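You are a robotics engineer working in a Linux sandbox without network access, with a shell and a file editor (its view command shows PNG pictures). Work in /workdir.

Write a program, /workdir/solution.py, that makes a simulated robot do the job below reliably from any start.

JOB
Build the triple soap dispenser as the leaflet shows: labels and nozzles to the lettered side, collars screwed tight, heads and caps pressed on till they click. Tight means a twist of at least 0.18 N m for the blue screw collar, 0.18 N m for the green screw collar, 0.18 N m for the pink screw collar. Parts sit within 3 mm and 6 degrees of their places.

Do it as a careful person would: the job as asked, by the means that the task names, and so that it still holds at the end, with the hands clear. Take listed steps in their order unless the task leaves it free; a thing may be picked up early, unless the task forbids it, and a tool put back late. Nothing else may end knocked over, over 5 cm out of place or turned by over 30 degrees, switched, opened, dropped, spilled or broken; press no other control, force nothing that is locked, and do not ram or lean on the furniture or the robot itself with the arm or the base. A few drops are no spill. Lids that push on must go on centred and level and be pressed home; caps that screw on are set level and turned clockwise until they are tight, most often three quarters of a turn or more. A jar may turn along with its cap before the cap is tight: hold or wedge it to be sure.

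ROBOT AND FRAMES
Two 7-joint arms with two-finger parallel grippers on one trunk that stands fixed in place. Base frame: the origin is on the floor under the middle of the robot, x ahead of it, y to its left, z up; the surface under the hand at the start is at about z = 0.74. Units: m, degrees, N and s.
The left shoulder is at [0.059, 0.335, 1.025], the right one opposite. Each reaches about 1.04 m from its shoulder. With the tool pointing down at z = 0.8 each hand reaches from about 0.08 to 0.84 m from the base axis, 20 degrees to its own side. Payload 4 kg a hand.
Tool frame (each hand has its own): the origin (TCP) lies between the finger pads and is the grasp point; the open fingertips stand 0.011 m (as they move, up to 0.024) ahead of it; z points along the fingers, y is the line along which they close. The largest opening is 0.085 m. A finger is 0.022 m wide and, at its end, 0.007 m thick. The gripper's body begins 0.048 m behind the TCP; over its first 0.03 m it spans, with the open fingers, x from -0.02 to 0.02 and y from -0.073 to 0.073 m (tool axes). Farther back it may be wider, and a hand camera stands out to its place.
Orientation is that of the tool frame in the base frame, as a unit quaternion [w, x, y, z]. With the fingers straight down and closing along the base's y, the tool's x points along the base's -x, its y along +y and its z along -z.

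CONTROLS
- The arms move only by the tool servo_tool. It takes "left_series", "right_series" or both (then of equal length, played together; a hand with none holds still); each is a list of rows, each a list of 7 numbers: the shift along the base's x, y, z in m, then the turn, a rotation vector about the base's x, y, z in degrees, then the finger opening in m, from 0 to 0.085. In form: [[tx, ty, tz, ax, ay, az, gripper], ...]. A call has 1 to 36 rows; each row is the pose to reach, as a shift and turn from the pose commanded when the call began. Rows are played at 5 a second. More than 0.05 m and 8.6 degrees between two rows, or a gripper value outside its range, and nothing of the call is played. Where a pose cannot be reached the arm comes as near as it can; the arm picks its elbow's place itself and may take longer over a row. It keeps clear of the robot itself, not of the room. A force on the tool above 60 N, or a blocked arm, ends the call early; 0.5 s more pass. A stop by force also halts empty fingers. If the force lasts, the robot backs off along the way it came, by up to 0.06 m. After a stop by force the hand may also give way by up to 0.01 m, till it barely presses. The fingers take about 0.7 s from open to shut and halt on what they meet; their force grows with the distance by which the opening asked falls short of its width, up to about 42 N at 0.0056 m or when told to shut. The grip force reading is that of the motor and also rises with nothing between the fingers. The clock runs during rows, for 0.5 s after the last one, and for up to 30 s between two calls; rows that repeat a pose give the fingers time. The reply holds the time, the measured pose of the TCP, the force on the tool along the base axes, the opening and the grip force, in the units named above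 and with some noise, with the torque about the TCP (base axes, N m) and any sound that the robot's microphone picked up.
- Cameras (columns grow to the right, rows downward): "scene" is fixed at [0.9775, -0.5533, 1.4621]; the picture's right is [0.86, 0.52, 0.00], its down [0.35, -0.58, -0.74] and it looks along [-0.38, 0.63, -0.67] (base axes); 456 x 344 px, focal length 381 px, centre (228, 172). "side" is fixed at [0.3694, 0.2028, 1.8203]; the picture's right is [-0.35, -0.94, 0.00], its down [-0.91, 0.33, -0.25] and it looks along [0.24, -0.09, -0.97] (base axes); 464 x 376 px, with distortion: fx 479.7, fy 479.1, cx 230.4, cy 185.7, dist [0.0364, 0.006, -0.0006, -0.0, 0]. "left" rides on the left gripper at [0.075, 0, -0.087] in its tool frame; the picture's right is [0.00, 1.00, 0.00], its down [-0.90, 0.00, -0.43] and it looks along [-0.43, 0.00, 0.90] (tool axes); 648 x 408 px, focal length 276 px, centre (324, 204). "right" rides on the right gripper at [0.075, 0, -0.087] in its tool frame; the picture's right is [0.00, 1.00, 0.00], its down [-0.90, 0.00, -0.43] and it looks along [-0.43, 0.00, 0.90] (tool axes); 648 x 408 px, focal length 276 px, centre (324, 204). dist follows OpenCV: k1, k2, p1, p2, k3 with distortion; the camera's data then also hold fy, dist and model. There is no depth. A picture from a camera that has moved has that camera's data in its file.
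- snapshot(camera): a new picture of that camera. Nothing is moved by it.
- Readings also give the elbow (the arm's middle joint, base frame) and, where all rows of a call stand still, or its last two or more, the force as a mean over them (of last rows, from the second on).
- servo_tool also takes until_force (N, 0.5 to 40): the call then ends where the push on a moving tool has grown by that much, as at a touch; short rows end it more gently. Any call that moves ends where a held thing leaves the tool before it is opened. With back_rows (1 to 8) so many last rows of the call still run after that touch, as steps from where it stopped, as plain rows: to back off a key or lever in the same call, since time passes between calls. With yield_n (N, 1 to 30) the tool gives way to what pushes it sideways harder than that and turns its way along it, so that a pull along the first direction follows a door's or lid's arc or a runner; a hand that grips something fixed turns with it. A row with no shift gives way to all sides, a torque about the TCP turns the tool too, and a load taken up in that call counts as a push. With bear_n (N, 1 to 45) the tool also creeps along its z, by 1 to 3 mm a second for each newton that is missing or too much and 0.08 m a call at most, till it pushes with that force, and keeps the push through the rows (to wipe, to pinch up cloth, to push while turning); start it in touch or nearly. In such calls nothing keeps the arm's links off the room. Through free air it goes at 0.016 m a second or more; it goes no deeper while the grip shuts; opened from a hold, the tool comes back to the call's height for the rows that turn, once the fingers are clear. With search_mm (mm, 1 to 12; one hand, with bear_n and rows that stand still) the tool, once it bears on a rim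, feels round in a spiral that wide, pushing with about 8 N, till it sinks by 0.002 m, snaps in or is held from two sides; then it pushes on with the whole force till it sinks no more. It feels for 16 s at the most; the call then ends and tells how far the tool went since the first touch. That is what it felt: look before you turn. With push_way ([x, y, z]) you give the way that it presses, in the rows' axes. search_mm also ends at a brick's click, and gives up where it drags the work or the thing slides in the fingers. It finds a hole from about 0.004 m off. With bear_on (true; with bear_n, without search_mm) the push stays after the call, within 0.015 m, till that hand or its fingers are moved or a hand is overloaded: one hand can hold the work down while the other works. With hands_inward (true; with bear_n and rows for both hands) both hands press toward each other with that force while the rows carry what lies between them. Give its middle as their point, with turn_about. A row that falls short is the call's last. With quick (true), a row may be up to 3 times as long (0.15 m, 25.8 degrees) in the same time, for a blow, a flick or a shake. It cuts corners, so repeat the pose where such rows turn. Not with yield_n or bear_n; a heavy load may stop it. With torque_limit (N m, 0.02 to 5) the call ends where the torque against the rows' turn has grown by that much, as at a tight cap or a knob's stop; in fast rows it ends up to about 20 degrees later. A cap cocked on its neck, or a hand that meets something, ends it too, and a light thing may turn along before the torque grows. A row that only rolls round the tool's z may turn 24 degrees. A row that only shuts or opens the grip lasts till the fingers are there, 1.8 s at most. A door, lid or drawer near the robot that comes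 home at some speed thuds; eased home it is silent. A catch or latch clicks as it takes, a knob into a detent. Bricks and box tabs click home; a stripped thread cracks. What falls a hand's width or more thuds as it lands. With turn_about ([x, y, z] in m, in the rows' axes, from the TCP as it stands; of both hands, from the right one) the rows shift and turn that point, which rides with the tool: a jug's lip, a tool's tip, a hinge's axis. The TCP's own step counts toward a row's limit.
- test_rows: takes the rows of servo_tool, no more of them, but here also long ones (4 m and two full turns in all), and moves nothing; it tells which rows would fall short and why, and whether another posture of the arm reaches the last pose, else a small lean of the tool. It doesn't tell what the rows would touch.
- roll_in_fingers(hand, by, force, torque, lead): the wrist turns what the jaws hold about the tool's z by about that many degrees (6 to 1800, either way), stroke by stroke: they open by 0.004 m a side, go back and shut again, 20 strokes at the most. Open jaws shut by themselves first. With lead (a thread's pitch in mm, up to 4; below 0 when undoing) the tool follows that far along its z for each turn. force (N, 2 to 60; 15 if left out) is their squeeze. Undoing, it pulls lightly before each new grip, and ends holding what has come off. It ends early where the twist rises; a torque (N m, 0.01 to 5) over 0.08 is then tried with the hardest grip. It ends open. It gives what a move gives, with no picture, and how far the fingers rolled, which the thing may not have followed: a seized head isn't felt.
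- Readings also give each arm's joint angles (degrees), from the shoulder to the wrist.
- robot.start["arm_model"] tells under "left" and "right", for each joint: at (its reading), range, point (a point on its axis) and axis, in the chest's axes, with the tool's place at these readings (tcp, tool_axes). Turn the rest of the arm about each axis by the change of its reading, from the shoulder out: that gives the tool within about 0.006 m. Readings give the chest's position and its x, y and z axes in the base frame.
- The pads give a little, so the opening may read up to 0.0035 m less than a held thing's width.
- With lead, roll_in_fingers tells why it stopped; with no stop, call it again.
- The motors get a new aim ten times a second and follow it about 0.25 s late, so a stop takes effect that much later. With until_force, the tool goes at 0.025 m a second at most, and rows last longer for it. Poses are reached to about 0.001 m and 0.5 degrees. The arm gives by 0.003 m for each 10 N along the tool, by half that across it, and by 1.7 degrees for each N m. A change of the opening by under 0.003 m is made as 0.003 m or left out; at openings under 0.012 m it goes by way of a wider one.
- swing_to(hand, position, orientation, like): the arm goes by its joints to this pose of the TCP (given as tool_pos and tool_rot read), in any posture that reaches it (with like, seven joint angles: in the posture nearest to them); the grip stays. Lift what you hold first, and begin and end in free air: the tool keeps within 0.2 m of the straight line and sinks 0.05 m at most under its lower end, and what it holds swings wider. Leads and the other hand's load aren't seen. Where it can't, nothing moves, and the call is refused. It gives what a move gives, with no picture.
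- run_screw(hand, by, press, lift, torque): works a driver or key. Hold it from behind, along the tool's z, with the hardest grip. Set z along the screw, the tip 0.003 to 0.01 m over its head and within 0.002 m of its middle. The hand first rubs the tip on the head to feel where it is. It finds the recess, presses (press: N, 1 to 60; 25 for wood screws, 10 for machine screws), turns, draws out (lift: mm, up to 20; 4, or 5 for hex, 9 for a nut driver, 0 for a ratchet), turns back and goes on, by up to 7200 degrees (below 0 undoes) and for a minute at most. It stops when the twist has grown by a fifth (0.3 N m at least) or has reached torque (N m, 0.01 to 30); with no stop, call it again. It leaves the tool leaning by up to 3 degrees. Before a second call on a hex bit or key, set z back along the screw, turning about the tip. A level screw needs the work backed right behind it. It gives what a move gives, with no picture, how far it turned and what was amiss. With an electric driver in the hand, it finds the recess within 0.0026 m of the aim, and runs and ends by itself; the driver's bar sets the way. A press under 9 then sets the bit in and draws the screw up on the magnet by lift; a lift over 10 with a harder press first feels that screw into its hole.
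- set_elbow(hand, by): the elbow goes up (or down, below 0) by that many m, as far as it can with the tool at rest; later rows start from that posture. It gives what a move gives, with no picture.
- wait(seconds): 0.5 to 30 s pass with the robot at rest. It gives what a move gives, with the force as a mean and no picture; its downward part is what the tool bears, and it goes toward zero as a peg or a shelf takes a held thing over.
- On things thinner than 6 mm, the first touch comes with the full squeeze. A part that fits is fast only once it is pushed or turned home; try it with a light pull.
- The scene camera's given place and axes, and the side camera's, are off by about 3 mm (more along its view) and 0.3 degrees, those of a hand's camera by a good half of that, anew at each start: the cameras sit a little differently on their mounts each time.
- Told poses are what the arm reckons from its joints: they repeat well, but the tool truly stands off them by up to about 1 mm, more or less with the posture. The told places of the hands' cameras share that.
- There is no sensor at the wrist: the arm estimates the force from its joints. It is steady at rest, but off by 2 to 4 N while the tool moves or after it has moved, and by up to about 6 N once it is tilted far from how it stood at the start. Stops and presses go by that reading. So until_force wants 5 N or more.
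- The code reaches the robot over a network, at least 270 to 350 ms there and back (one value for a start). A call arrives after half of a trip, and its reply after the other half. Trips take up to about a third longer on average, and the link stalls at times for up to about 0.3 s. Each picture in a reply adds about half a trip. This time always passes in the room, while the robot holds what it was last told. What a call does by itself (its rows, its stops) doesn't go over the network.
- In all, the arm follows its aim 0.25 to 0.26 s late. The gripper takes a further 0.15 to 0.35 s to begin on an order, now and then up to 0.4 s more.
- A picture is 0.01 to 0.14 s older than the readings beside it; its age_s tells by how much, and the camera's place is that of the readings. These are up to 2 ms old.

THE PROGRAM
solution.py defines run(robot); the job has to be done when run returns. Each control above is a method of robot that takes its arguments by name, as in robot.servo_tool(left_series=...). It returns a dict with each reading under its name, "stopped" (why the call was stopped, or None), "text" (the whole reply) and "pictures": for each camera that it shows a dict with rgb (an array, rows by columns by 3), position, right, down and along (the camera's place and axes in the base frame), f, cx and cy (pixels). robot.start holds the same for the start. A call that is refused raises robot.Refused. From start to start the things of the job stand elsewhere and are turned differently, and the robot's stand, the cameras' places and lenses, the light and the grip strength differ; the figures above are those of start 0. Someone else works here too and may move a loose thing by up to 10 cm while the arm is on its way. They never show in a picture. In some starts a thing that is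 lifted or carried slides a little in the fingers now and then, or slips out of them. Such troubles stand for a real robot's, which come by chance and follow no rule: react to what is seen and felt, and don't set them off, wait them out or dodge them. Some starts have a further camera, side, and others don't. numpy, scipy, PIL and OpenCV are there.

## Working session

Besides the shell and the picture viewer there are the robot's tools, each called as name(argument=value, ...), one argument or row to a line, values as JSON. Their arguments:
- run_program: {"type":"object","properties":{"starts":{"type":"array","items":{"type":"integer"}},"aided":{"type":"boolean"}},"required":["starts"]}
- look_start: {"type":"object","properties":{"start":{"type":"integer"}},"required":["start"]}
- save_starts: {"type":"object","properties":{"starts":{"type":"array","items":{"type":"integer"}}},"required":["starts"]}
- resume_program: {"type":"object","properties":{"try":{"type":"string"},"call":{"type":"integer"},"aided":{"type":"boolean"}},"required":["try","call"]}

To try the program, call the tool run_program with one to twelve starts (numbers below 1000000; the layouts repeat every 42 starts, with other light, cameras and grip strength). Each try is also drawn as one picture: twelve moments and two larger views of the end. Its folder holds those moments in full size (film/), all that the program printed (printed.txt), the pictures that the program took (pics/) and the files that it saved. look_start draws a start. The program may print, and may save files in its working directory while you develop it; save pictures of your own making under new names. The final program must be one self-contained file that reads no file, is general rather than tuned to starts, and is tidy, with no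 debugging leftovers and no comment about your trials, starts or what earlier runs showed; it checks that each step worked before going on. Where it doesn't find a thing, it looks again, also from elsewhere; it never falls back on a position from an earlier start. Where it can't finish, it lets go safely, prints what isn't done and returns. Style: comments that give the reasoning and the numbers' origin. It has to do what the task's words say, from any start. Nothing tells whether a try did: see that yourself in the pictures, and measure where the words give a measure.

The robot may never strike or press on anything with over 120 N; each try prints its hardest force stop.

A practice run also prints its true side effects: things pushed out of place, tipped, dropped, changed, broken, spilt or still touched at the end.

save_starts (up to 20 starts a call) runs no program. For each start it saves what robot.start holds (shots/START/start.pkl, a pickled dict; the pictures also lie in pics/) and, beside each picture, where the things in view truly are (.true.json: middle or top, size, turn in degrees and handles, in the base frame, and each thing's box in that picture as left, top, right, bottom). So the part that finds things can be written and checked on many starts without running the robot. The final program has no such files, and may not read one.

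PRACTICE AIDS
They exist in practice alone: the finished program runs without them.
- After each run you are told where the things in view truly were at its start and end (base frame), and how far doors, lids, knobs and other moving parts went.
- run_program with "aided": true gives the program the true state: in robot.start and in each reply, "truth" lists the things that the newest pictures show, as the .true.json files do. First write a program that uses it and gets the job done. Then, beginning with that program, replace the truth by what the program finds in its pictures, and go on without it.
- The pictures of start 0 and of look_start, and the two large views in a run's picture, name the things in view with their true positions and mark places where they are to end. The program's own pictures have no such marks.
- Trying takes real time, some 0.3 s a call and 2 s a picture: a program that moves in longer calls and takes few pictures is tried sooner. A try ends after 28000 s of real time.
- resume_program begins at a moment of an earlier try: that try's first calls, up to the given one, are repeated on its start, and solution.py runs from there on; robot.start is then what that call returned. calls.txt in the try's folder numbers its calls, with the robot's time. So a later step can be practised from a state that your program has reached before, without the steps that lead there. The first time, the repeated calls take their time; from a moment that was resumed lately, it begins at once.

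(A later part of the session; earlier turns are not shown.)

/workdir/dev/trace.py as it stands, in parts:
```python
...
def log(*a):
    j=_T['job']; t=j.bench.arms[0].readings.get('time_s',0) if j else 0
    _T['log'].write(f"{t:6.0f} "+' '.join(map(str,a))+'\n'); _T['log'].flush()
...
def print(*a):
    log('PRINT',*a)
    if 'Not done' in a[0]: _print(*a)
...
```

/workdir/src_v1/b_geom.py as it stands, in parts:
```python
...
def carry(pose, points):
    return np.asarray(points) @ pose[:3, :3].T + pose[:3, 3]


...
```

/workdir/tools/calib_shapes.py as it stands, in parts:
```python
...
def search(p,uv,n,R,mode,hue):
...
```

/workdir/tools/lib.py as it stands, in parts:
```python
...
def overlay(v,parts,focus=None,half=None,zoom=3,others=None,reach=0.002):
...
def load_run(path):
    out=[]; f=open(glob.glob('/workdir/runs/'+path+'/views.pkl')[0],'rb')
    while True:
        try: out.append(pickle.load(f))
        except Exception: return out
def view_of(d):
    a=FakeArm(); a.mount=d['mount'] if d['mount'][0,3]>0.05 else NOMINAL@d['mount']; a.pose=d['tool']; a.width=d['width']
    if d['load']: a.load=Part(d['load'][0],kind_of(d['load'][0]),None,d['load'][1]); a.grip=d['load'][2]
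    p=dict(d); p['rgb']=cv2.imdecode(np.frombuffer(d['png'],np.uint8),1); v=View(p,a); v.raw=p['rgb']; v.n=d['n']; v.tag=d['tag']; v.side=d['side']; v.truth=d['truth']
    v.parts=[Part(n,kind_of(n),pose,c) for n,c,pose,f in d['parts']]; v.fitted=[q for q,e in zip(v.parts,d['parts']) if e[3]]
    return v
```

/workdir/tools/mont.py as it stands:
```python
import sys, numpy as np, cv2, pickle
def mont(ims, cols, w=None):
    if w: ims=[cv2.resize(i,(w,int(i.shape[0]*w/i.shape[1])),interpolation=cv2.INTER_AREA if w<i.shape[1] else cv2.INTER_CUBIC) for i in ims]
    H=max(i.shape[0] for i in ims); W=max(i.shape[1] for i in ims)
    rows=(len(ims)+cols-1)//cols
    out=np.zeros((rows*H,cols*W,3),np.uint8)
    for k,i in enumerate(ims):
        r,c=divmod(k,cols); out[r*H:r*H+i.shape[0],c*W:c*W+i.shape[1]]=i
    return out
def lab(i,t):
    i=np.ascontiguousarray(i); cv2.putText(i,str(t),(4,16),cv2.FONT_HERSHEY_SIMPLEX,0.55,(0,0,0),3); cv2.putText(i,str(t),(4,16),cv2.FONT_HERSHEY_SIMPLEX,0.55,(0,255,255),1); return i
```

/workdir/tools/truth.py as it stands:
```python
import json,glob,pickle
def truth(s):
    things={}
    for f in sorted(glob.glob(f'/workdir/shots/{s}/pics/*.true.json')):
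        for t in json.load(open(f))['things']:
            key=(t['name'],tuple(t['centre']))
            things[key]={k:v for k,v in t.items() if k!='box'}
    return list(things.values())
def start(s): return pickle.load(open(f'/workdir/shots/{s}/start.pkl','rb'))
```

```bash
cd /workdir && python3 tools/odd.py '024_start*' | cut -c1-420
```

```text
== 024_start112
 953 blue head right c 1.8 tilt 0 0 lean 0 0 | #86[2.1,0.2,-3.2]t0y-1 T-2.9
== 024_start113
 153 green bottle left c 2.2 tilt -20 -20 lean 0 0 | T21.8 T21.1 T21.3 T21.0 T21.4 T21.4 T17.9 T21.5 T19.3 T21.5 [the green bottle does not go in]
 877 green collar right c 2.6 tilt -10 -10 lean 0 0 | T3.7 #94[-1.2,-0.2,-0.4]t11y0 T13.4 T2.2
 1299 green head left c 2.4 tilt 20 20 lean 0 0 | [the green head has not clicked]  1381 reply wait ['seconds'] ['stops so far: 1']  1382 reply servo_tool [] ['stops so far: 1']  1384 reply wait ['seconds'] ['stops so far: 1']  1386 reply wait ['seconds'] ['stops so far: 1']  1388 reply servo_tool [] ['stops so far: 1']  1390 reply servo_tool ['until_force'] ['stops so far: 1']
 1400 pink head right c 6.1 tilt -30 -30 lean 0 0 |  1406 reply servo_tool [] ['stops so far: 1']  1408 reply servo_tool [] ['stops so far: 1']  1410 reply servo_tool [] ['stops so far: 1']  1412 reply wait ['seconds'] ['stops so far: 1']  1419 reply servo_tool ['until_force'] ['stops so far: 1']  1421 reply wait ['seconds'] ['stops so far: 1'] [the pink head is not where it was]
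 1449 pink head right c 6.1 tilt -30 -30 lean 0 0 |  1459 reply servo_tool [] ['stops so far: 1']  1462 reply servo_tool [] ['stops so far: 1']  1463 reply wait ['seconds'] ['stops so far: 1']  1471 reply servo_tool ['until_force'] ['stops so far: 1']  1472 reply wait ['seconds'] ['stops so far: 1']  1476 reply servo_tool ['until_force'] ['stops so far: 1']  1477 reply servo_tool
== 024_start4
 108 blue bottle left c 0.7 tilt -10 -10 lean 0 0 | #15[-1.7,0.3,3.9]t1y-0
 167 green bottle left c 1.5 tilt -10 -10 lean 0 0 | DROP@190
 456 green bottle left c 6.0 tilt 0 0 lean 90 90 | [the green bottle is not where it was]
 660 green bottle left c 6.0 tilt 0 0 lean 90 90 | DROP@686
 765 green bottle left c 6.0 tilt 0 0 lean 90 90 | [Not done: the last 14 steps, because it went wrong too often]
== 024_start49
 486 insert right c 4.8 tilt -10 -10 lean 0 0 | T-2.9
 529 insert right c 5.4 tilt -10 -10 lean 0 0 | T-2.8
== 024_start56
 472 insert left c 6.8 tilt -30 -30 lean 0 0 | #62[5.4,-0.1,-7.6]t1y0 T-8.3
 563 insert left c 8.7 tilt -38 -38 lean 0 0 | T-2.8
== 024_start59
 173 green bottle left c 1.0 tilt -10 -10 lean 0 0 | T2.4
 231 pink bottle right c 0.7 tilt 0 0 lean 0 0 | T17.3
 300 yoke left c 3.8 tilt -10 -10 lean 0 0 | #38[-0.4,0.1,3.4]t0y0 T3.2
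 404 cap left c 3.3 tilt 0 0 lean 0 0 | T-2.2
== 024_start65
 391 cap right c 3.0 tilt 10 10 lean 0 0 | [the cap has not clicked] [the cap has not clicked] [the cap has not clicked] [the cap has not clicked] [the cap has not clicked]
 587 cap right c 2.9 tilt 0 0 lean 0 0 | T5.6 T6.4
== 024_start72
 330 cap left c 3.0 tilt 0 0 lean 0 0 | T5.7 T5.7 T5.8 T7.6 T7.6 T7.6
 433 cap left c 2.9 tilt -10 -10 lean 0 0 | T6.0
 773 green collar left c 8.0 tilt -38 -38 lean 0 0 | T3.0
 1100 green head right c 1.7 tilt 0 0 lean 0 0 | T8.9 T10.0 T9.9 T9.4 T9.8 T9.6 T9.5 T9.6 T9.6 T9.5 [the green head does not go in]
 1275 green head right c 1.6 tilt 0 0 lean 0 0 | T9.6 T9.4 T9.4
```

```bash
cd /workdir && sed -n '/TAKE green bottle/,$p' runs/024_start4/log.txt | cut -c1-230 | grep -v ' travel ' | head -150
```

```text
   167 TAKE green bottle left cost 1.5 tilt -10 -10 lean 0 0 roll 276 155
   174 # 20 left take 
   174 refit green bottle [0.1 0.4 2.3] 0.9 80
   181 # 21 left take 
   181 refit green bottle [ 0.3  0.1 -0.6] 0.88 79
   190   reply servo_tool [] ['stopped in row 12 (left hand): the held thing left the tool; the commanded pose is now the measured one']
   190 PRINT Setback: stopped in row 12 (left hand): the held thing left the tool; the commanded pose is now the measured one
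   198 # 22 left look_at 
   198 sighting green bottle 0.71 [0.691 0.222 0.75 ]
   202 # 23 left look_at 
   207 # 24 left look_at 
   217 # 25 left look_at 
   217 green bottle [(0.83, 0.65, 181, 0.75, 90), (0.83, 0.64, 181, 0.75, 90), (0.83, 0.64, 181, 0.75, 90), (0.55, 0.38, 165, 0.68, 98)]
   217 FOUND green bottle [0.717 0.236 0.764] 90
   217 TAKE pink bottle left cost 1.3 tilt -20 -20 lean 0 0 roll 164 167
   232 # 26 left take 
   232 refit pink bottle [ 0.2 -0.1  1.3] 0.9 70
   232 refit green bottle [ 0.1 -0.2 -0.1] 0.59 70
   239 # 27 left take 
   239 refit pink bottle [ 0.1  0.1 -0.3] 1.0 73
   252 SET DOWN -0.3
   260 # 28 left look_at 
   260 sighting pink bottle 0.65 [0.691 0.086 0.75 ]
   264 # 29 left look_at 
   272 # 30 left look_at 
   285 # 31 right look_at 
   285 pink bottle [(1.01, 0.83, 248, 0.74, 0), (1.01, 0.83, 248, 0.74, 0), (0.42, 0.29, 216, 0.49, 15), (0.35, 0.22, 196, 0.52, 19)]
   285 FOUND pink bottle [0.721 0.11  0.79 ] 0
   285 TAKE green bottle left cost 6.6 tilt -8 -7 lean 90 90 roll 225 222
   300 # 32 left take 
   300 refit green bottle [-0.3 -0.3  0.3] 0.63 91
   307 # 33 left take 
   307 refit green bottle [-0.5 -0.4  0.3] 0.76 78
   320 SET DOWN 0.3
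   329 # 34 left look_at 
   329 sighting green bottle 0.68 [0.631 0.218 0.75 ]
   332 # 35 left look_at 
   339 # 36 left look_at 
   344 # 37 left look_at 
   344 green bottle [(0.94, 0.74, 199, 0.81, 90), (0.94, 0.74, 199, 0.81, 90), (0.94, 0.74, 199, 0.81, 90), (0.53, 0.42, 189, 0.67, 97)]
   344 FOUND green bottle [0.621 0.211 0.764] 90
   344 TAKE green bottle left cost 6.0 tilt 0 0 lean 90 90 roll 220 220
   357 # 38 left take 
   357 refit green bottle [-0.1 -0.4 -0.3] 0.81 91
   357 refit yoke [-0.1 -0.2 -0. ] 0.89 108
   364 # 39 left take 
   364 refit green bottle [-0.3 -0.2 -0.1] 0.8 80
   375 SET DOWN 0.6
   384 # 40 left look_at 
   384 sighting green bottle 0.68 [0.631 0.218 0.75 ]
   388 # 41 left look_at 
   395 # 42 left look_at 
   400 # 43 left look_at 
   400 green bottle [(0.95, 0.76, 197, 0.79, 90), (0.94, 0.75, 197, 0.79, 90), (0.94, 0.75, 197, 0.79, 90), (0.53, 0.55, 199, 0.73, 89)]
   400 FOUND green bottle [0.621 0.211 0.764] 90
   400 TAKE green bottle left cost 6.0 tilt 0 0 lean 90 90 roll 219 220
   412 # 44 left take 
   412 refit green bottle [ 0.1 -0.5 -0.2] 0.79 92
   412 refit yoke [-0.3  0.2 -0. ] 0.91 108
   419 # 45 left take 
   419 refit green bottle [-0.6 -0.2 -0.1] 0.81 79
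   431 SET DOWN 0.4
   440 # 46 left look_at 
   440 sighting green bottle 0.68 [0.631 0.218 0.75 ]
   444 # 47 left look_at 
   450 # 48 left look_at 
   456 # 49 left look_at 
   456 green bottle [(0.95, 0.75, 198, 0.79, 90), (0.95, 0.75, 198, 0.79, 90), (0.95, 0.75, 198, 0.79, 90), (0.58, 0.59, 198, 0.75, 89)]
   456 FOUND green bottle [0.62  0.211 0.764] 90
   456 TAKE green bottle left cost 6.0 tilt 0 0 lean 90 90 roll 219 220
   467 # 50 left take 
   467 refit green bottle [-0.1 -0.7  0.2] 0.76 91
   467 refit yoke [-0.3 -0.3  0.2] 0.89 108
   474 # 51 left take 
   474 GONE green bottle
   474 PRINT Setback: the green bottle is not where it was
   484 # 52 left look_at 
   484 sighting green bottle 0.71 [0.699 0.202 0.75 ]
   488 # 53 left look_at 
   494 # 54 left look_at 
   502 # 55 left look_at 
   502 green bottle [(0.91, 0.7, 220, 0.82, 90), (0.91, 0.7, 220, 0.82, 90), (0.9, 0.7, 216, 0.81, 90), (0.9, 0.7, 216, 0.81, 90)]
   502 FOUND green bottle [0.69  0.202 0.764] 90
   502 TAKE green bottle left cost 6.4 tilt -7 -7 lean 90 90 roll 233 222
   514 # 56 left take 
   514 refit green bottle [ 0.2 -0.6  0.3] 0.69 90
   521 # 57 left take 
   521 refit green bottle [-0.3 -0.4  0.2] 0.8 78
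   533 SET DOWN -0.2
   542 # 58 left look_at 
   542 sighting green bottle 0.68 [0.631 0.214 0.75 ]
   545 # 59 left look_at 
   552 # 60 left look_at 
   557 # 61 left look_at 
   557 green bottle [(0.89, 0.7, 198, 0.77, 90), (0.89, 0.7, 198, 0.77, 90), (0.89, 0.7, 198, 0.76, 90), (0.55, 0.43, 208, 0.68, 94)]
   557 FOUND green bottle [0.621 0.21  0.764] 90
   557 TAKE green bottle left cost 6.0 tilt 0 0 lean 90 90 roll 40 40
   564 # 62 left take 
   564 refit green bottle [0.5 0.5 0. ] 0.88 48
   564 refit yoke [ 0.9  0.8 -0.1] 0.75 71
   571 # 63 left take 
   571 refit green bottle [-0.4 -0.1 -0.1] 0.92 39
   582 SET DOWN 0.1
   591 # 64 left look_at 
   591 sighting green bottle 0.68 [0.643 0.222 0.75 ]
   595 # 65 left look_at 
   604 # 66 left look_at 
   609 # 67 left look_at 
   609 green bottle [(0.99, 0.79, 207, 0.81, 89), (0.99, 0.79, 207, 0.81, 89), (0.6, 0.5, 232, 0.71, 91), (0.6, 0.5, 231, 0.71, 91)]
   609 FOUND green bottle [0.62  0.209 0.764] 89
   609 TAKE green bottle left cost 6.0 tilt -1 0 lean 89 90 roll 220 220
   617 # 68 left take 
   617 refit green bottle [-0.1 -0.8 -0. ] 0.81 91
   617 refit yoke [-0.8 -1.  -0.1] 0.89 109
   624 # 69 left take 
   624 refit green bottle [-0.5  0.1 -0. ] 0.75 80
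   636 SET DOWN 0.8
   645 # 70 left look_at 
   645 sighting green bottle 0.68 [0.631 0.214 0.75 ]
   648 # 71 left look_at 
   655 # 72 left look_at 
   660 # 73 left look_at 
   660 green bottle [(0.86, 0.67, 200, 0.78, 90), (0.86, 0.67, 200, 0.78, 90), (0.86, 0.67, 200, 0.78, 90), (0.56, 0.45, 210, 0.68, 94)]
   660 FOUND green bottle [0.621 0.21  0.764] 90
   660 TAKE green bottle left cost 6.0 tilt 0 0 lean 90 90 roll 219 220
   672 # 74 left take 
   672 refit green bottle [-0.5  0.3 -0.3] 0.77 91
   672 refit yoke [0.1 0.6 0. ] 0.91 108
   679 # 75 left take 
   679 refit green bottle [ 0.1 -0.1 -0.1] 0.79 81
   686   reply servo_tool [] ['stopped in row 3 (left hand): the held thing left the tool; the commanded pose is now the measured one']
   686 PRINT Setback: stopped in row 3 (left hand): the held thing left the tool; the commanded pose is now the measured one
   695 # 76 left look_at 
   695 sighting green bottle 0.69 [0.635 0.218 0.75 ]
   698 # 77 left look_at 
   704 # 78 left look_at 
   710 # 79 left look_at 
   710 green bottle [(0.95, 0.75, 190, 0.77, 90), (0.94, 0.75, 190, 0.77, 90), (0.94, 0.75, 190, 0.77, 90), (0.56, 0.43, 197, 0.69, 94)]
   710 FOUND green bottle [0.623 0.21  0.764] 90
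   710 TAKE green bottle left cost 6.0 tilt 0 0 lean 90 90 roll 219 220
   722 # 80 left take 
   722 refit green bottle [-0.7 -0.4  0. ] 0.79 92
   722 refit yoke [-0.3 -0.1  0. ] 0.91 108
   729 # 81 left take 
   729 refit green bottle [-0.1 -0.3 -0. ] 0.85 79
   740 SET DOWN -0.3
   749 # 82 left look_at 
   749 sighting green bottle 0.68 [0.631 0.218 0.75 ]
   753 # 83 left look_at 
   759 # 84 left look_at 
```

```bash
cd /workdir && cat tools/planall.py; sed -n '/ 153 TAKE/,/TAKE pink/p' runs/024_start113/log.txt | cut -c1-200 | grep -v ' travel ' | head -70
```

```text
import sys; sys.path.insert(0,'/workdir/tools')
from lib import *
import lib
class Rob:
    Refused=KeyError
    def __init__(s,st): s.start=st
class Rm:
    cloud=np.zeros((0,3))
    def __init__(s,front): s.front=front
    def holds(s,xy,m=0): return (xy[...,0]>s.front+m)&(xy[...,0]<s.front+.44-m)&(abs(xy[...,1])<.6)
def job_for(s):
    job=Job(Rob(start(s))); b=job.bench; P=parts_from_truth(truth(s))
    b.stand.pose=P['stand'].pose; b.stand.front_known=True; b.rack.pose=P['rack'].pose; b.trestle.pose=P['trestle'].pose; n={}
    for p in b.loose:
        k=p.name
        if k in('cap','insert'): n[k]=n.get(k,-1)+1; k+=str(n[k])
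        p.pose=P[k].pose; p.front_known=True
    b.room=Rm(min(p.cloud[:,0].min() for p in b.standing())-.02)
    return job
def desc(plan):
    p=plan.part; return f"{p.name} {plan.arm.side[0]} c{plan.cost:.0f} t{tool_tilt(p.pose@plan.hold):.0f}>{tool_tilt(plan.end@plan.hold):.0f} l{lean_of(p.pose):.0f}>{lean_of(plan.end):.0f}"
if __name__=='__main__':
  for s in map(int,sys.argv[1:]):
    job=job_for(s); b=job.bench; out=[]; t=time.time()
    try:
      for step in STEPS:
        for _ in range(4):
            plan,direct=job.choose(step); p=plan.part
            if not direct or plan.cost>6: out.append(('' if direct else 'ASIDE ')+desc(plan))
            p.pose=plan.end; p.racked=False
            if direct: b.loose.remove(p); b.fitted.append(p); break
        else: out.append('LOOP')
        if p.kind is COLLAR: job.stroke_for(p); p.pose=shifted(p.pose,z=-.0053)
    except Stuck as e: out.append('STUCK '+str(e))
    if out: print(s,f'{time.time()-t:.0f}s','; '.join(out))
   153 TAKE green bottle left cost 2.2 tilt -20 -20 lean 0 0 roll 229 125
   160 # 20 left take 
   160 refit green bottle [-0.3 -0.4 -0.2] 0.8 70
   165 # 21 left take 
   165 refit green bottle [ 0.5  0.7 -0.1] 0.72 73
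   178 # 22 left put true-held [-0.5  0.6 -0.1] tilt 0 yaw -0
   178 in hand 26.4 -0.1 [ 0.1  0.   0.   0.1 -2.4 -1.2] 0.5 61
   178 build [-0.3  0.3  0. ] 0.79 129 [0.1  0.1  0.08]
   184 # 23 left look_at true-held [ 1.   0.3 -0.1] tilt 0 yaw 1
   184 in hand 26.4 -0.0 [ 0.5 -0.4 -0.   0.5 -2.  -1.7] 0.6 60
   184 build [-0.3 -0.1 -0. ] 0.81 370 [0.07 0.07 0.04]
   192 # 24 left put true-held [0.6 0.4 0.2] tilt 2 yaw 1
   192 in hand 26.4 0.0 [ 0.1  0.1  0.   0.1 -2.4 -1.2] 0.47 61
   192 build [0.2 0.1 0. ] 0.79 497 [0.06 0.06 0.04]
   196 aim [-0.2  0.1] [ 0.2 -0.2 -0. ]
   198 TOUCH True 21.8 [ 0.  -0.3] [-2.5, -0.5, 0.2]
   201 # 25 left put true-held [1.1 0.1 0.5] tilt 2 yaw 1
   201 in hand 26.4 0.1 [ 0.2 -0.4 -0.   0.6 -1.4 -2.6] 0.6 60
   201 build [0.2 0.1 0. ] 0.79 487 [0.06 0.05 0.03]
   205 aim [0.1 0.5] [-0.1 -0.2 -0. ]
   207 TOUCH True 21.1 [-0.7  0.2] [-1.5, -1.4, 0.2]
   210 # 26 left put true-held [-0.2  0.6 -0. ] tilt 2 yaw 2
   210 in hand 26.4 0.0 [ 0.4 -0.4  0.   0.4 -2.  -2.4] 0.58 61
   210 build [ 0.2  0.1 -0. ] 0.84 373 [0.05 0.05 0.04]
   214 aim [ 0.5 -0.1] [ 0.1 -0.2  0.1]
   216 TOUCH True 21.3 [0.4 0.2] [-2.2, -1.3, 0.4]
   219 # 27 left put true-held [0.1 0.8 0.3] tilt 2 yaw 2
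   219 in hand 26.4 0.1 [ 0.5 -0.4 -0.   0.4 -2.  -2.4] 0.6 61
   219 build [-0. -0.  0.] 0.83 374 [0.05 0.05 0.04]
   224 aim [-0.6  0.1] [ 0.2  0.2 -0.2]
   225 TOUCH True 21.0 [-0.6  0.6] [-2.7, -0.5, -2.1]
   228 # 28 left put true-held [0.9 0.6 0.2] tilt 2 yaw 2
   228 in hand 26.4 0.1 [ 0.5 -0.4 -0.   0.4 -2.  -2.5] 0.59 61
   228 build [-0. -0.  0.] 0.8 381 [0.05 0.05 0.04]
   233 aim [ 0.3 -0. ] [-0.1  0.2  0.3]
   235 TOUCH True 21.4 [0.5 0.8] [-1.5, -1.1, -0.1]
   237 # 29 left put true-held [0.1 0.8 0.3] tilt 2 yaw 2
   237 in hand 26.4 0.1 [ 0.3 -0.4 -0.   0.6 -1.5 -2.6] 0.56 60
   237 build [ 0.1 -0.1 -0. ] 0.81 372 [0.05 0.05 0.04]
   241 aim [-0.1  0. ] [ 0.1 -0.2  0. ]
   242 TOUCH True 21.4 [-0.2  0.8] [-2.3, -1.4, -0.3]
   245 # 30 left put true-held [0.5 0.2 0.2] tilt 2 yaw 3
   245 in hand 26.4 0.0 [ 0.4 -0.4 -0.   0.6 -1.8 -2.6] 0.58 60
   245 build [ 0.1 -0.1 -0. ] 0.8 373 [0.05 0.05 0.04]
   250 aim [-0.   0.5] [-0.3  0.1  0.2]
   252 TOUCH True 17.9 [-0.3  1.3] [-2.8, -1.3, -0.1]
   255 # 31 left put true-held [ 0.2  0.  -0.6] tilt 2 yaw 3
   255 in hand 26.4 0.1 [ 0.5 -0.4 -0.   0.5 -1.9 -2.9] 0.58 60
   255 build [-0. -0. -0.] 0.82 379 [0.05 0.05 0.04]
   258 aim [0.1 0. ] [-0.1  0.1 -0.1]
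   260 TOUCH True 21.5 [0.1 0. ] [-2.6, -0.7, 1.6]
   263 # 32 left put true-held [ 0.8 -0.   0.2] tilt 2 yaw 3
   263 in hand 26.4 0.1 [ 0.4 -0.4 -0.   0.5 -1.8 -2.7] 0.58 60
   263 build [-0.1  0.  -0. ] 0.82 380 [0.05 0.05 0.04]
   267 aim [-0.6  0. ] [ 0.1 -0.1  0.1]
   269 TOUCH True 19.3 [-0.7  0.3] [-3.0, -2.1, -0.9]
   272 # 33 left put true-held [0.1 0.3 0.2] tilt 2 yaw 3
   272 in hand 26.4 0.1 [ 0.5 -0.4 -0.   0.5 -2.  -2.6] 0.61 60
   272 build [-0. -0.  0.] 0.83 382 [0.05 0.05 0.04]
   277 aim [-0.6 -0.3] [-0.1 -0.3  0.2]
   278 TOUCH True 21.5 [0.1 0.4] [-2.7, -1.0, 0.6]
   280 PRINT Setback: the green bottle does not go in
   293 SET DOWN -0.0
   302 # 34 left look_at 
   302 sighting green bottle 0.68 [0.467 0.286 0.75 ]
   307 # 35 left look_at 
   313 # 36 left look_at 
   319 # 37 left look_at 
   319 green bottle [(0.93, 0.75, 196, 0.73, 1), (0.93, 0.75, 196, 0.73, 1), (0.44, 0.35, 209, 0.66, 10), (0.43, 0.27, 198, 0.64, 13)]
   319 FOUND green bottle [0.503 0.311 0.79 ] 0
```

```bash
cd /workdir && cat > tools/heldstat.py <<'EOF'
import sys,re,glob
# per put: first-look true error, then estimate and next true error
for f in sorted(glob.glob(f'/workdir/runs/{sys.argv[1]}/log.txt')):
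    L=open(f).read().split('\n'); take=None
    out=[]
    for l in L:
        if ' TAKE ' in l:
            if take and re.search(sys.argv[2],take): print(f.split('/')[-2][9:],take,' '.join(out[:int(sys.argv[3]) if len(sys.argv)>3 else 6]))
            m=re.search(r'TAKE (.*) (left|right) .*tilt (\S+)',l); take=m.group(1).replace('blue ','').replace('green ','').replace('pink ','')+' '+m.group(2)[0]+' t'+m.group(3); out=[]
        m=re.search(r'true-held \[([^\]]*)\] tilt (\d+) yaw (-?\d+)',l)
        if m: out.append('('+','.join(m.group(1).split())+f' t{m.group(2)} y{m.group(3)})')
        m=re.search(r'in hand (\S+) (\S+) \[([^\]]*)\] (\S+)',l)
        if m: v=m.group(3).split(); out.append(f'e[{v[0]},{v[4]},{v[5]}]{m.group(4)}')
        m=re.search(r'TOUCH \w+ (\S+)',l)
        if m: out.append('T'+m.group(1))
    if take and re.search(sys.argv[2],take): print(f.split('/')[-2][9:],take,' '.join(out[:6]))
EOF
python3 tools/heldstat.py '024_start*' bottle 7
```

```text
112 bottle l t0 (0.9,0.5,-0.9 t0 y-0) e[-0.,-0.6,-0.]1.0 (0.6,0.3,-0.3 t0 y-0) e[0.1,-0.8,-0.]1.0 (1.4,-0.1,-0.6 t1 y0) e[-0.1,-0.6,-0.2]0.98 T0.0
112 bottle l t0 (-0.9,-0.9,-0.1 t0 y-0) e[0.,-0.3,0.1]0.95 (-0.3,-0.1,-0.6 t0 y-0) e[0.1,-0.4,0.]0.94 (-0.4,-0.2,-0.9 t1 y0) e[0.1,-0.4,0.2]0.96 T-0.0
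112 bottle l t0 (-0.7,-0.4,-0.2 t0 y-1) e[-0.2,-0.4,-0.4]0.92 (0.6,-0.5,-0.7 t0 y-0) e[-0.2,-0.5,-0.4]0.91 (-0.2,-1.,-0.9 t1 y0) e[-0.2,-0.4,-0.3]0.95 T-0.2
113 bottle l t-20 (-0.5,0.4,0.1 t0 y-0) e[-0.6,-0.1,-0.8]0.91 (-1.1,1.4,-0.7 t0 y1) e[-0.4,-0.6,0.5]0.92 (-1.,1.3,0. t1 y-0) e[-0.5,-0.2,-0.1]0.95 T0.0
113 bottle l t-20 (-0.5,0.6,-0.1 t0 y-0) e[0.1,-2.4,-1.2]0.5 (1.,0.3,-0.1 t0 y1) e[0.5,-2.,-1.7]0.6 (0.6,0.4,0.2 t2 y1) e[0.1,-2.4,-1.2]0.47 T21.8
113 bottle l t10 (-1.1,1.3,0. t1 y3) e[0.6,-0.4,3.1]0.91 (-0.2,1.6,-0.7 t1 y0) e[0.7,-0.3,2.7]0.89 (0.2,0.9,-0.8 t1 y0) e[0.6,-0.2,3.3]0.87 T0.1
113 bottle l t-20 (0.1,-1.1,-0.4 t0 y-0) e[-0.4,-0.1,0.4]0.73 (-0.8,-0.7,0. t0 y-1) e[-0.4,-0.4,-0.1]0.71 (-0.3,-0.6,0. t0 y-0) e[-0.4,0.,-0.2]0.77 T0.1
4 bottle l t-10 (-1.7,0.3,3.9 t1 y-0) e[0.8,0.6,0.7]0.88 (-0.8,-0.6,0.2 t1 y-1) e[0.9,0.3,0.2]0.84 (-0.7,-0.2,0.6 t0 y-0) e[0.9,0.3,0.]0.82 T0.7
4 bottle l t-10 
4 bottle l t-20 
4 bottle l t-8 
4 bottle l t0 
4 bottle l t0 
4 bottle l t0 
4 bottle l t-7 
4 bottle l t0 
4 bottle l t-1 
4 bottle l t0 
4 bottle l t0 
4 bottle l t0 
49 bottle r t-20 (0.4,-0.2,-0.3 t0 y1) e[-0.1,-0.2,0.3]0.74 (0.2,-0.7,0.4 t0 y1) e[-0.,-0.4,0.3]0.75 (1.,-0.5,0.6 t1 y1) e[-0.,-0.3,0.7]0.77 T0.2
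49 bottle l t0 (-0.7,0.6,0.3 t1 y1) e[-0.1,-0.2,0.1]0.87 (-0.4,0.4,-0. t1 y1) e[-0.1,-0.4,0.8]0.87 (0.4,1.,0.3 t0 y0) e[-0.2,-0.2,0.3]0.82 T0.2
49 bottle r t-30 (1.1,-0.3,0.2 t0 y-0) e[0.3,0.4,-0.8]0.43 (1.,0.3,1.1 t0 y1) e[0.1,-0.3,-1.7]0.49 (1.1,0.5,0.8 t1 y2) e[-0.,0.3,-0.5]0.5 T0.4
56 bottle l t-20 (-0.3,-0.8,-0.1 t1 y1) e[0.2,-0.1,0.2]0.85 (0.7,-0.3,-0.5 t1 y0) e[0.3,-0.3,0.9]0.85 (1.,-0.4,0.1 t0 y-0) e[0.2,-0.2,1.]0.87 T0.1
56 bottle l t10 (-0.3,0.2,-0.3 t0 y0) e[0.1,-0.2,0.]0.96 (-0.,0.5,-0.2 t0 y-1) e[0.2,-0.5,-0.5]0.9 (-0.1,0.6,-0.6 t0 y0) e[0.1,-0.2,-0.2]0.95 T-0.2
56 bottle l t-10 (0.,-0.4,-0.1 t0 y1) e[-0.3,0.4,0.4]0.71 (-0.,-0.3,-0.6 t0 y1) e[-0.2,0.2,0.7]0.72 (-0.6,-0.4,-0.7 t0 y-0) e[-0.3,0.4,0.4]0.73 T0.0
59 bottle l t-30 (0.3,-0.4,-0.1 t0 y0) e[0.2,0.1,-0.2]0.71 (0.1,-0.9,-0.3 t0 y0) e[0.2,0.1,-0.]0.69 (0.4,-0.9,-0.2 t0 y-0) e[0.1,0.3,-0.2]0.74 T-0.1
59 bottle l t-10 (0.1,-0.2,-0.8 t0 y0) e[0.6,-0.6,0.6]0.78 (1.7,-0.8,-0.7 t0 y-0) e[0.5,-0.3,0.2]0.75 (1.1,-0.4,-0.5 t0 y0) e[0.7,-0.7,0.7]0.73 T2.4
59 bottle r t0 (-0.4,0.6,-0.8 t0 y1) e[-0.1,-0.3,1.]0.94 (-0.5,0.2,-0.9 t0 y0) e[-0.1,-0.5,1.4]0.92 (0.2,0.,-0.6 t0 y1) e[-0.2,-0.2,1.1]0.93 T17.3
65 bottle l t0 (0.6,0.5,0.1 t0 y-1) e[-0.7,0.,-0.6]0.81 (0.1,0.2,0.1 t0 y-0) e[-0.6,-0.2,-0.4]0.82 (0.1,0.7,-0.4 t0 y-1) e[-0.9,0.2,-1.3]0.84 T-0.2
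65 bottle l t0 (-0.4,-0.5,-0.5 t0 y-1) e[0.4,-0.3,-0.9]0.8 (0.2,-0.3,0. t0 y-1) e[0.4,-0.2,-1.4]0.87 (0.6,-0.6,-0.3 t0 y-0) e[0.1,0.1,-1.2]0.68 T-0.1
65 bottle l t0 (0.3,1.,-0.6 t1 y-0) e[-0.2,0.2,0.5]0.92 (0.7,0.5,-1. t1 y-1) e[-0.2,0.,1.2]0.93 (0.3,0.5,-0.2 t0 y-1) e[-0.3,0.4,0.9]0.94 T-0.4
72 bottle l t0 (2.,-0.4,-0.5 t1 y-1) e[0.1,0.1,-0.8]0.81 (1.6,-0.5,-0.4 t1 y-1) e[0.1,0.,-0.5]0.85 (1.7,0.3,-0.3 t0 y-1) e[0.1,0.2,-0.4]0.83 T-0.0
72 bottle l t0 (0.2,0.2,0.3 t0 y-0) e[0.5,0.1,0.3]0.81 (0.5,0.3,-0.6 t0 y-0) e[0.5,-0.,-0.1]0.78 (0.,-0.3,0.2 t0 y0) e[0.4,0.2,-0.2]0.83 T0.0
72 bottle l t0 (0.6,-0.1,0.2 t0 y1) e[0.,0.1,0.2]0.87 (0.4,-0.3,-0.6 t0 y0) e[0.,0.1,-0.1]0.87 (-0.,0.4,0. t0 y0) e[-0.,0.2,0.3]0.98 T0.5
```

```bash
cd /workdir && export OMP_NUM_THREADS=1 && cat > tools/showheld.py <<'EOF'
exec(open('/workdir/tools/lib.py').read())
ims=[]
for a in sys.argv[2:]:
    run,n=a.split(':'); D=load_run(run); v=view_of(D[int(n)])
    foc=carry(v.held[0].pose,v.held[0].kind.middle) if v.held else None
    half=int(sys.argv[1])
    ims.append(overlay(v,v.held+v.fitted,foc,half,600/2/half,others=v.parts,reach=0.003))
cv2.imwrite('/workdir/view/held.png',np.vstack([np.hstack((ims+[0*ims[0]]*3)[k:k+3]) for k in range(0,len(ims),3)]))
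EOF
python3 tools/showheld.py 90 024_start113:22 024_start113:24 024_start113:17
```

```text
Traceback (most recent call last):
  File "/workdir/tools/showheld.py", line 8, in <module>
    cv2.imwrite('/workdir/view/held.png',np.vstack([np.hstack((ims+[0*ims[0]]*3)[k:k+3]) for k in range(0,len(ims),3)]))
                                                    ~~~~~~~~~^^^^^^^^^^^^^^^^^^^^^^^^^^^
ValueError: all the input array dimensions except for the concatenation axis must match exactly, but along dimension 0, the array at index 0 has size 600 and the array at index 2 has size 1360
```

View /workdir/view/held.png

```text
The path /workdir/view/held.png does not exist. Please provide a valid path.
```

```bash
cd /workdir && export OMP_NUM_THREADS=1 && grep -n 'put true' runs/024_start113/log.txt | head -3 | cut -c1-60; python3 tools/showheld.py 90 024_start113:22 024_start113:24 024_start113:16
```

```text
56:   116 # 14 left put true-held [-0.5  0.4  0.1] tilt 0 ya
64:   130 # 16 left put true-held [-1.   1.3  0. ] tilt 1 ya
88:   178 # 22 left put true-held [-0.5  0.6 -0.1] tilt 0 ya
```

View /workdir/view/held.png

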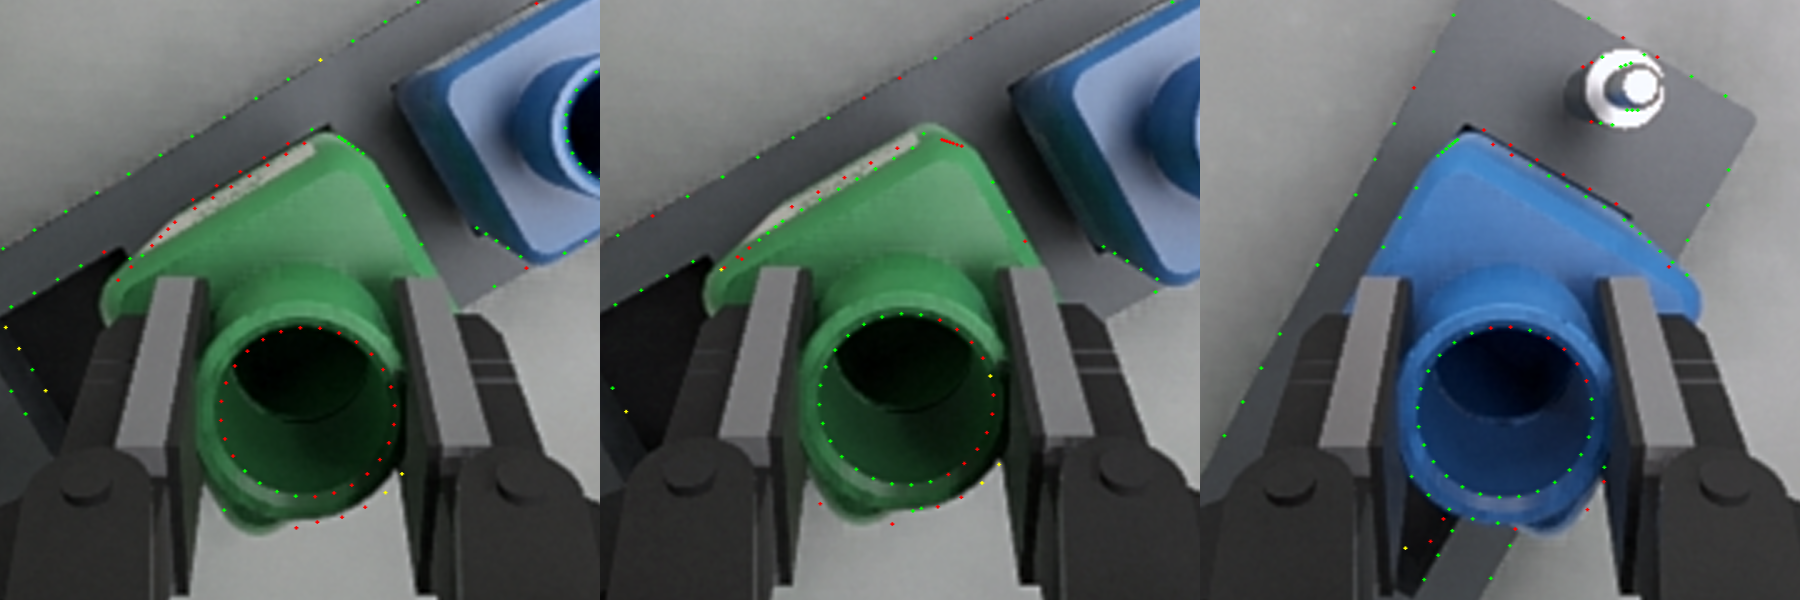

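```bash
cd /workdir && python3 tools/heldstat.py '024_start*' 'cap|head' 7 | sed 's/ y0)/)/g' | cut -c1-170
```

```text
112 cap l t0 (-0.5,0.2,0.2 t0) e[0.4,-0.6,-0.]0.92 (-0.6,0.1,-0.1 t1) e[0.3,-0.5,-0.]0.78 T0.1
112 cap l t10 (-0.8,-0.5,-0.4 t0) e[0.3,-0.3,0.]0.89 (-0.8,-0.6,0.2 t0) e[0.1,-0.2,-0.]0.83 T-0.1
112 head r t0 (0.,0.1,-0.4 t0 y1) e[1.9,-0.4,0.9]0.89 (2.1,0.2,-3.2 t0 y-1) e[1.7,0.1,0.8]0.74 T-2.9
112 head r t10 (0.3,0.3,0.3 t0) e[-0.3,0.5,-0.4]0.64 (-0.2,0.5,0.7 t0 y1) e[-0.9,-0.4,0.5]0.64 T0.3
112 head r t0 (0.1,0.7,0.6 t0) e[0.1,-0.,0.4]0.73 (0.1,-0.,0.4 t0) e[0.,-0.2,0.2]0.73 T0.4
113 cap l t10 (1.3,-0.4,0.2 t1) e[0.1,-0.,-0.]0.81 (1.5,-0.4,0. t0) e[-0.,-0.1,0.]0.8 T0.2
113 cap l t-20 (-0.6,-0.5,0.4 t0) e[-0.,-0.1,-0.]0.64 (-0.6,-0.,0.4 t0) e[-0.2,0.,0.]0.48 T0.2
113 head r t10 (0.3,-0.1,-0.1 t0 y-0) e[-0.2,-0.1,-0.1]0.85 (-0.2,-0.,0.5 t0 y1) e[-0.3,-0.1,0.1]0.78 T0.3
113 head l t20 (1.1,0.3,-0.2 t0 y1) e[0.2,0.,0.2]0.69 (1.1,0.7,-0.3 t0 y1) e[-0.1,0.2,0.1]0.67 T0.8
113 head r t-30 
113 head r t-30 (0.5,0.1,-0.3 t0 y-0) e[1.3,-0.,1.4]0.78 (3.9,0.3,-3.4 t0 y-1) e[1.4,0.,1.4]0.75 T-4.8
49 cap r t0 (0.8,-0.7,-0.7 t0) e[0.1,-0.5,-0.]0.93 (1.3,-1.,0.1 t0) e[-0.1,-0.2,0.]0.78 T-0.3
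49 cap l t0 (0.4,0.9,0. t1) e[0.2,-0.6,-0.]0.89 (0.6,0.1,-0.1 t1) e[-0.,-0.4,0.]0.75 T0.3
49 head r t10 (0.8,-0.3,-0.1 t0 y-1) e[0.4,-0.5,0.4]0.67 (0.7,-0.2,-0.2 t0 y-1) e[0.4,-0.5,0.5]0.62 T-0.1
49 head r t-45 
49 head r t-10 (1.1,-0.2,0.1 t0) e[0.4,-0.3,-0.8]0.56 (1.6,-1.2,-0.2 t0) e[0.3,-0.4,-0.9]0.59 T0.5
49 head l t0 (-0.5,0.8,0.5 t0 y-1) e[-0.3,-0.4,-0.2]0.6 (-1.4,-0.1,0.2 t0 y-1) e[-0.2,-0.5,-0.4]0.75 T0.5
56 cap l t-20 (0.5,-0.9,0.3 t1) e[-0.1,0.,-0.]0.54 (0.6,0.1,0.3 t0) e[-0.1,-0.1,0.]0.42 T-1.7
56 cap l t-10 (0.6,-0.5,0.4 t0) e[-0.,0.1,-0.]0.83 (0.5,-0.9,0.5 t0) e[-0.1,0.1,-0.]0.63 T0.0
56 head r t-15 
56 head r t-30 (1.,0.3,0.7 t0 y1) e[-0.1,-0.1,-0.5]0.55 (1.,-0.3,0.3 t0) e[0.,0.,0.]0.58 T0.6
56 head l t-20 (1.3,-0.5,0.5 t0) e[-0.5,-0.,-0.2]0.72 (0.7,0.,0.2 t0) e[-0.5,0.1,-0.4]0.65 T0.1
56 head l t-10 (1.3,-0.2,-0. t0 y-1) e[-0.3,-0.8,-0.9]0.64 (0.9,-0.5,0.4 t1) e[-0.2,-0.6,-0.8]0.68 T0.5
59 cap r t0 (0.3,-0.,-0. t0) e[0.1,-0.5,0.]0.93 (0.3,0.3,-0. t1) e[-0.,-0.5,-0.]0.87 T0.0
59 cap l t0 (0.9,-0.2,-2. t0) e[1.5,0.7,0.]0.81 (2.6,-0.3,-1.9 t1) e[1.5,0.7,0.]0.81 T-2.2
59 head r t0 (0.2,-0.6,0.1 t0) e[-0.4,-0.4,-0.1]0.58 (-0.1,0.6,-0.1 t0 y1) e[-0.4,-0.3,-0.3]0.7 T-0.2
59 head r t10 (-0.7,0.4,-0.4 t0 y-1) e[0.6,0.7,0.3]0.87 (-0.2,0.1,0.1 t1 y-1) e[0.5,0.7,0.2]0.84 T0.0
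59 head r t-10 (-0.,0.4,0. t0) e[-0.1,-1.2,-0.3]0.82 (-0.3,0.4,-0. t1 y1) e[-0.3,-0.5,-0.2]0.67 T0.3
65 cap r t10 (-0.3,0.2,-0.6 t0) e[-0.1,-0.4,0.]0.89 (-0.1,-0.1,-0.6 t1) e[-0.3,-0.3,-0.]0.83 T-0.2
65 cap r t0 (0.8,0.5,-0.4 t0) e[-0.1,-0.3,-0.]0.73 (0.7,0.2,-0.6 t1) e[-0.2,-0.1,0.]0.63 T5.6 (0.2,-0.1,0.1 t0) e[-0.2,-0.2,0.]0.57
65 head l t0 (0.9,0.6,0.6 t0 y-2) e[-1.,-0.4,-0.8]0.62 (-0.2,0.7,-0.6 t0 y-1) e[-1.,-0.5,-1.]0.61 T0.4
65 head l t0 (0.6,-0.1,-0.2 t0 y-0) e[0.3,0.1,0.8]0.63 (1.6,-0.3,0.1 t0 y-2) e[-0.7,-0.4,0.4]0.56 T0.3
65 head r t0 (0.3,0.3,-0.8 t0) e[0.1,-0.8,-0.2]0.89 (0.2,-0.1,0.2 t1) e[0.,-0.8,-0.]0.85 T0.2
72 cap l t0 (0.8,-0.1,-0.7 t0) e[0.3,0.,0.]0.48 (0.9,-0.5,0. t0) e[0.4,0.,-0.]0.53 T5.7 (0.2,0.3,-0.8 t0) e[0.3,0.1,-0.]0.41
72 cap l t-10 (0.1,0.7,0.4 t0) e[0.1,0.3,0.]0.82 (0.7,0.7,-0.2 t0) e[0.1,0.,-0.]0.58 T6.0 (0.3,-0.1,0.3 t0) e[0.1,0.1,-0.]0.56
72 head l t0 (1.4,1.,-0. t0 y-0) e[0.2,0.3,0.1]0.82 (1.7,1.,-0.5 t0) e[0.2,-0.7,-0.6]0.83 T-0.4
72 head r t0 (0.2,0.,-0.1 t1 y1) e[0.,0.7,-0.]0.79 (0.5,-0.1,0.1 t1) e[-0.2,0.4,-0.3]0.8 T8.9 (0.6,0.6,-0.5 t1) e[-0.1,0.4,-0.3]0.78
72 head r t0 (0.5,-0.2,-0.6 t0 y-1) e[0.,-0.6,-0.7]0.74 (-0.3,0.2,-1. t1 y-0) e[0.,-0.3,-0.3]0.58 T9.6 (-0.1,-0.5,0. t0 y-0) e[0.1,-0.3,-0.3]0.55
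72 head r t-10 (-0.2,0.,0.1 t0 y1) e[0.,-0.2,0.4]0.88 (0.,1.2,-0. t0) e[-0.1,0.1,0.2]0.88 T-0.0
```

```bash
cd /workdir && sed -n '/1100 TAKE/,/1180/p' runs/024_start72/log.txt | cut -c1-150 | grep -v ' travel ' | head -48; sed -n '/ 391 TAKE/,/ 470 /p' runs/024_start65/log.txt | cut -c1-250 | grep -v ' travel ' | head -48
```

```text
  1100 TAKE green head right cost 1.7 tilt 0 0 lean 0 0 roll 12 155
  1114 # 96 right take 
  1114 refit green head [0.1 0.3 0.1] 0.99 96
  1114 refit pink head [-0.8 -0.5  1.2] 0.96 85
  1123 # 97 right take 
  1123 refit green head [ 0.4 -0.2 -0.4] 0.98 89
  1136 # 98 right put true-held [ 0.2  0.  -0.1] tilt 1 yaw 1
  1136 in hand 23.7 0.0 [ 0.  -0.3 -0.   0.   0.7 -0. ] 0.79 55
  1136 build [-1.  -0.3  0.1] 0.56 504 [0.06 0.06 0.04]
  1136 refit insert [ 0.1  1.3 -0. ] 0.45 39
  1140 # 99 right put true-held [ 0.5 -0.1  0.1] tilt 1 yaw 0
  1140 in hand 23.7 0.0 [-0.2 -0.2 -0.   0.   0.4 -0.3] 0.8 55
  1140 build [ 0.  -0.1 -0. ] 0.57 981 [0.04 0.04 0.03]
  1140 refit insert [ 0.6  1.8 -0. ] 0.44 64
  1145 aim [-0.2 -0.4] [ 0.1 -0.4 -0.4]
  1147 TOUCH True 8.9 [-0.5  0.3] [1.0, -0.4, 1.1]
  1150 # 100 right put true-held [ 0.6  0.6 -0.5] tilt 1 yaw 0
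  1150 in hand 23.7 0.0 [-0.1 -0.2 -0.   0.   0.4 -0.3] 0.78 56
  1150 build [-0.  0.  0.] 0.56 1442 [0.03 0.03 0.02]
  1150 refit insert [1.  2.1 0. ] 0.41 109
  1155 aim [0.1 0.3] [ 0.1  0.  -0.3]
  1157 TOUCH True 10.0 [0.7 0.3] [0.5, 0.6, 0.2]
  1159 # 101 right put true-held [ 0.8  0.7 -0. ] tilt 1 yaw 0
  1159 in hand 23.7 0.0 [-0.1 -0.2 -0.   0.   0.3 -0.2] 0.77 56
  1159 build [ 0. -0.  0.] 0.55 1433 [0.03 0.03 0.02]
  1159 refit insert [0.4 0.9 0. ] 0.42 108
  1164 aim [-0.1  0.2] [ 0.4 -0.1  0.3]
  1166 TOUCH True 9.9 [0.4 0.7] [1.2, -0.6, 1.8]
  1169 # 102 right put true-held [0.7 0.2 0.3] tilt 1 yaw 1
  1169 in hand 23.7 0.0 [-0.  -0.2 -0.   0.   0.3 -0.2] 0.76 56
  1169 build [-0.   0.   0.1] 0.54 1413 [0.03 0.03 0.02]
  1169 refit insert [0.  0.1 0. ] 0.4 94
  1174 aim [-0. -0.] [-0.3 -0.1  0.2]
  1176 TOUCH True 9.4 [0.8 0.8] [1.0, -0.5, 0.5]
  1178 # 103 right put true-held [0.6 0.3 0.1] tilt 1 yaw 0
  1178 in hand 23.7 0.0 [-0.3 -0.2 -0.   0.  -0.3 -0.3] 0.76 56
  1178 build [ 0.1  0.  -0. ] 0.54 1409 [0.03 0.03 0.02]
  1178 refit insert [-0.  0. -0.] 0.4 90
  1182 aim [0.2 0.1] [ 0.1 -0.  -0.1]
  1184 TOUCH True 9.8 [0.3 0.3] [0.2, 0.1, -0.3]
  1187 # 104 right put true-held [0.  0.8 0. ] tilt 1 yaw 0
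  1187 in hand 23.7 0.0 [ 0.  -0.2 -0.   0.   0.  -0.2] 0.76 56
  1187 build [-0.1  0.1  0. ] 0.55 1402 [0.04 0.03 0.03]
  1187 refit insert [ 0.1 -0.   0. ] 0.41 90
  1192 aim [-0.6  0.5] [-0.  0.  0.]
  1194 TOUCH True 9.6 [-0.1  0.5] [1.5, -0.5, 1.1]
  1196 # 105 right put true-held [0.4 0.4 0.3] tilt 1 yaw 1
  1196 in hand 23.7 -0.0 [ 0.1 -0.2  0.   0.  -0.3 -0.2] 0.75 56
   391 TAKE cap right cost 3.0 tilt 10 10 lean 0 0 roll 11 11
   408 # 51 right take 
   408 refit cap [-0.6 -0.8 -0. ] 1.0 59
   415 # 52 right take 
   415 refit cap [ 0.5  0.2 -0. ] 0.96 56
   426 # 53 right put true-held [-0.3  0.2 -0.6] tilt 0 yaw 0
   426 in hand 20.7 0.1 [-0.1 -0.3 -0.1  0.  -0.4  0. ] 0.89 27
   426 build [-1.  -0.6  0.1] 0.75 145 [0.09 0.07 0.09]
   430 # 54 right put true-held [-0.1 -0.1 -0.6] tilt 1 yaw 0
   430 in hand 20.7 0.1 [-0.3 -0.2 -0.1  0.  -0.3 -0. ] 0.83 28
   430 build [-0.1  0.  -0. ] 0.75 294 [0.06 0.04 0.06]
   434 aim [ 0.1 -0. ] [-0.3 -0.1 -0.3]
   437 TOUCH True -0.2 [0.8 0.1] [2.7, -2.7, 0.9]
   448 # 55 right check_fitted 
   448 build [-0.2  0.4 -0.1] 0.67 177 [0.09 0.07 0.08]
   448 refit cap [ 1.6  0.9 -0. ] 0.71 45
   448 FITTED cap [1.6 0.9] 0.0 False
   464 PRINT Setback: the cap has not clicked
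   472 # 56 right check_fitted 
   472 build [ 0.4  0.7 -0. ] 0.81 157 [0.09 0.06 0.08]
   472 refit cap [-0.4 -0.   0. ] 0.8 47
   472 FITTED cap [1.2 0.9] 0.0 False
   488 PRINT Setback: the cap has not clicked
   496 # 57 right check_fitted 
   496 build [ 0.3  0.4 -0.2] 0.81 156 [0.08 0.06 0.07]
   496 refit cap [0. 0. 0.] 0.79 47
   496 FITTED cap [1.2 0.9] 0.0 False
   512 PRINT Setback: the cap has not clicked
   520 # 58 right check_fitted 
   520 build [0.3 0.4 0.1] 0.8 156 [0.09 0.06 0.07]
   520 refit cap [-0.1 -0.2  0. ] 0.68 47
   520 FITTED cap [1.2 0.7] 0.0 False
   536 PRINT Setback: the cap has not clicked
   544 # 59 right check_fitted 
   544 build [ 0.5  0.5 -0.1] 0.79 154 [0.09 0.07 0.08]
   544 refit cap [-0.1 -0.2 -0. ] 0.67 47
   544 FITTED cap [1.1 0.6] 0.0 False
   560 PRINT Setback: the cap has not clicked
   568 # 60 right check_fitted 
   568 build [ 0.   0.8 -0.2] 0.77 158 [0.09 0.07 0.07]
   568 refit cap [0.3 0.2 0. ] 0.7 47
   568 FITTED cap [1.3 0.8] 0.0 False
   582   reply servo_tool ['bear_n', 'push_way'] ['heard: snap']
   587 # 61 right check_fitted 
   587 build [ 0.4  0.4 -0. ] 0.66 160 [0.1  0.07 0.08]
   587 refit cap [-0.6 -0.8 -0. ] 0.55 48
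   587 FITTED cap [0.7 0. ] 0.0 True
   587 TAKE cap right cost 2.9 tilt 0 0 lean 0 0 roll 140 147
```

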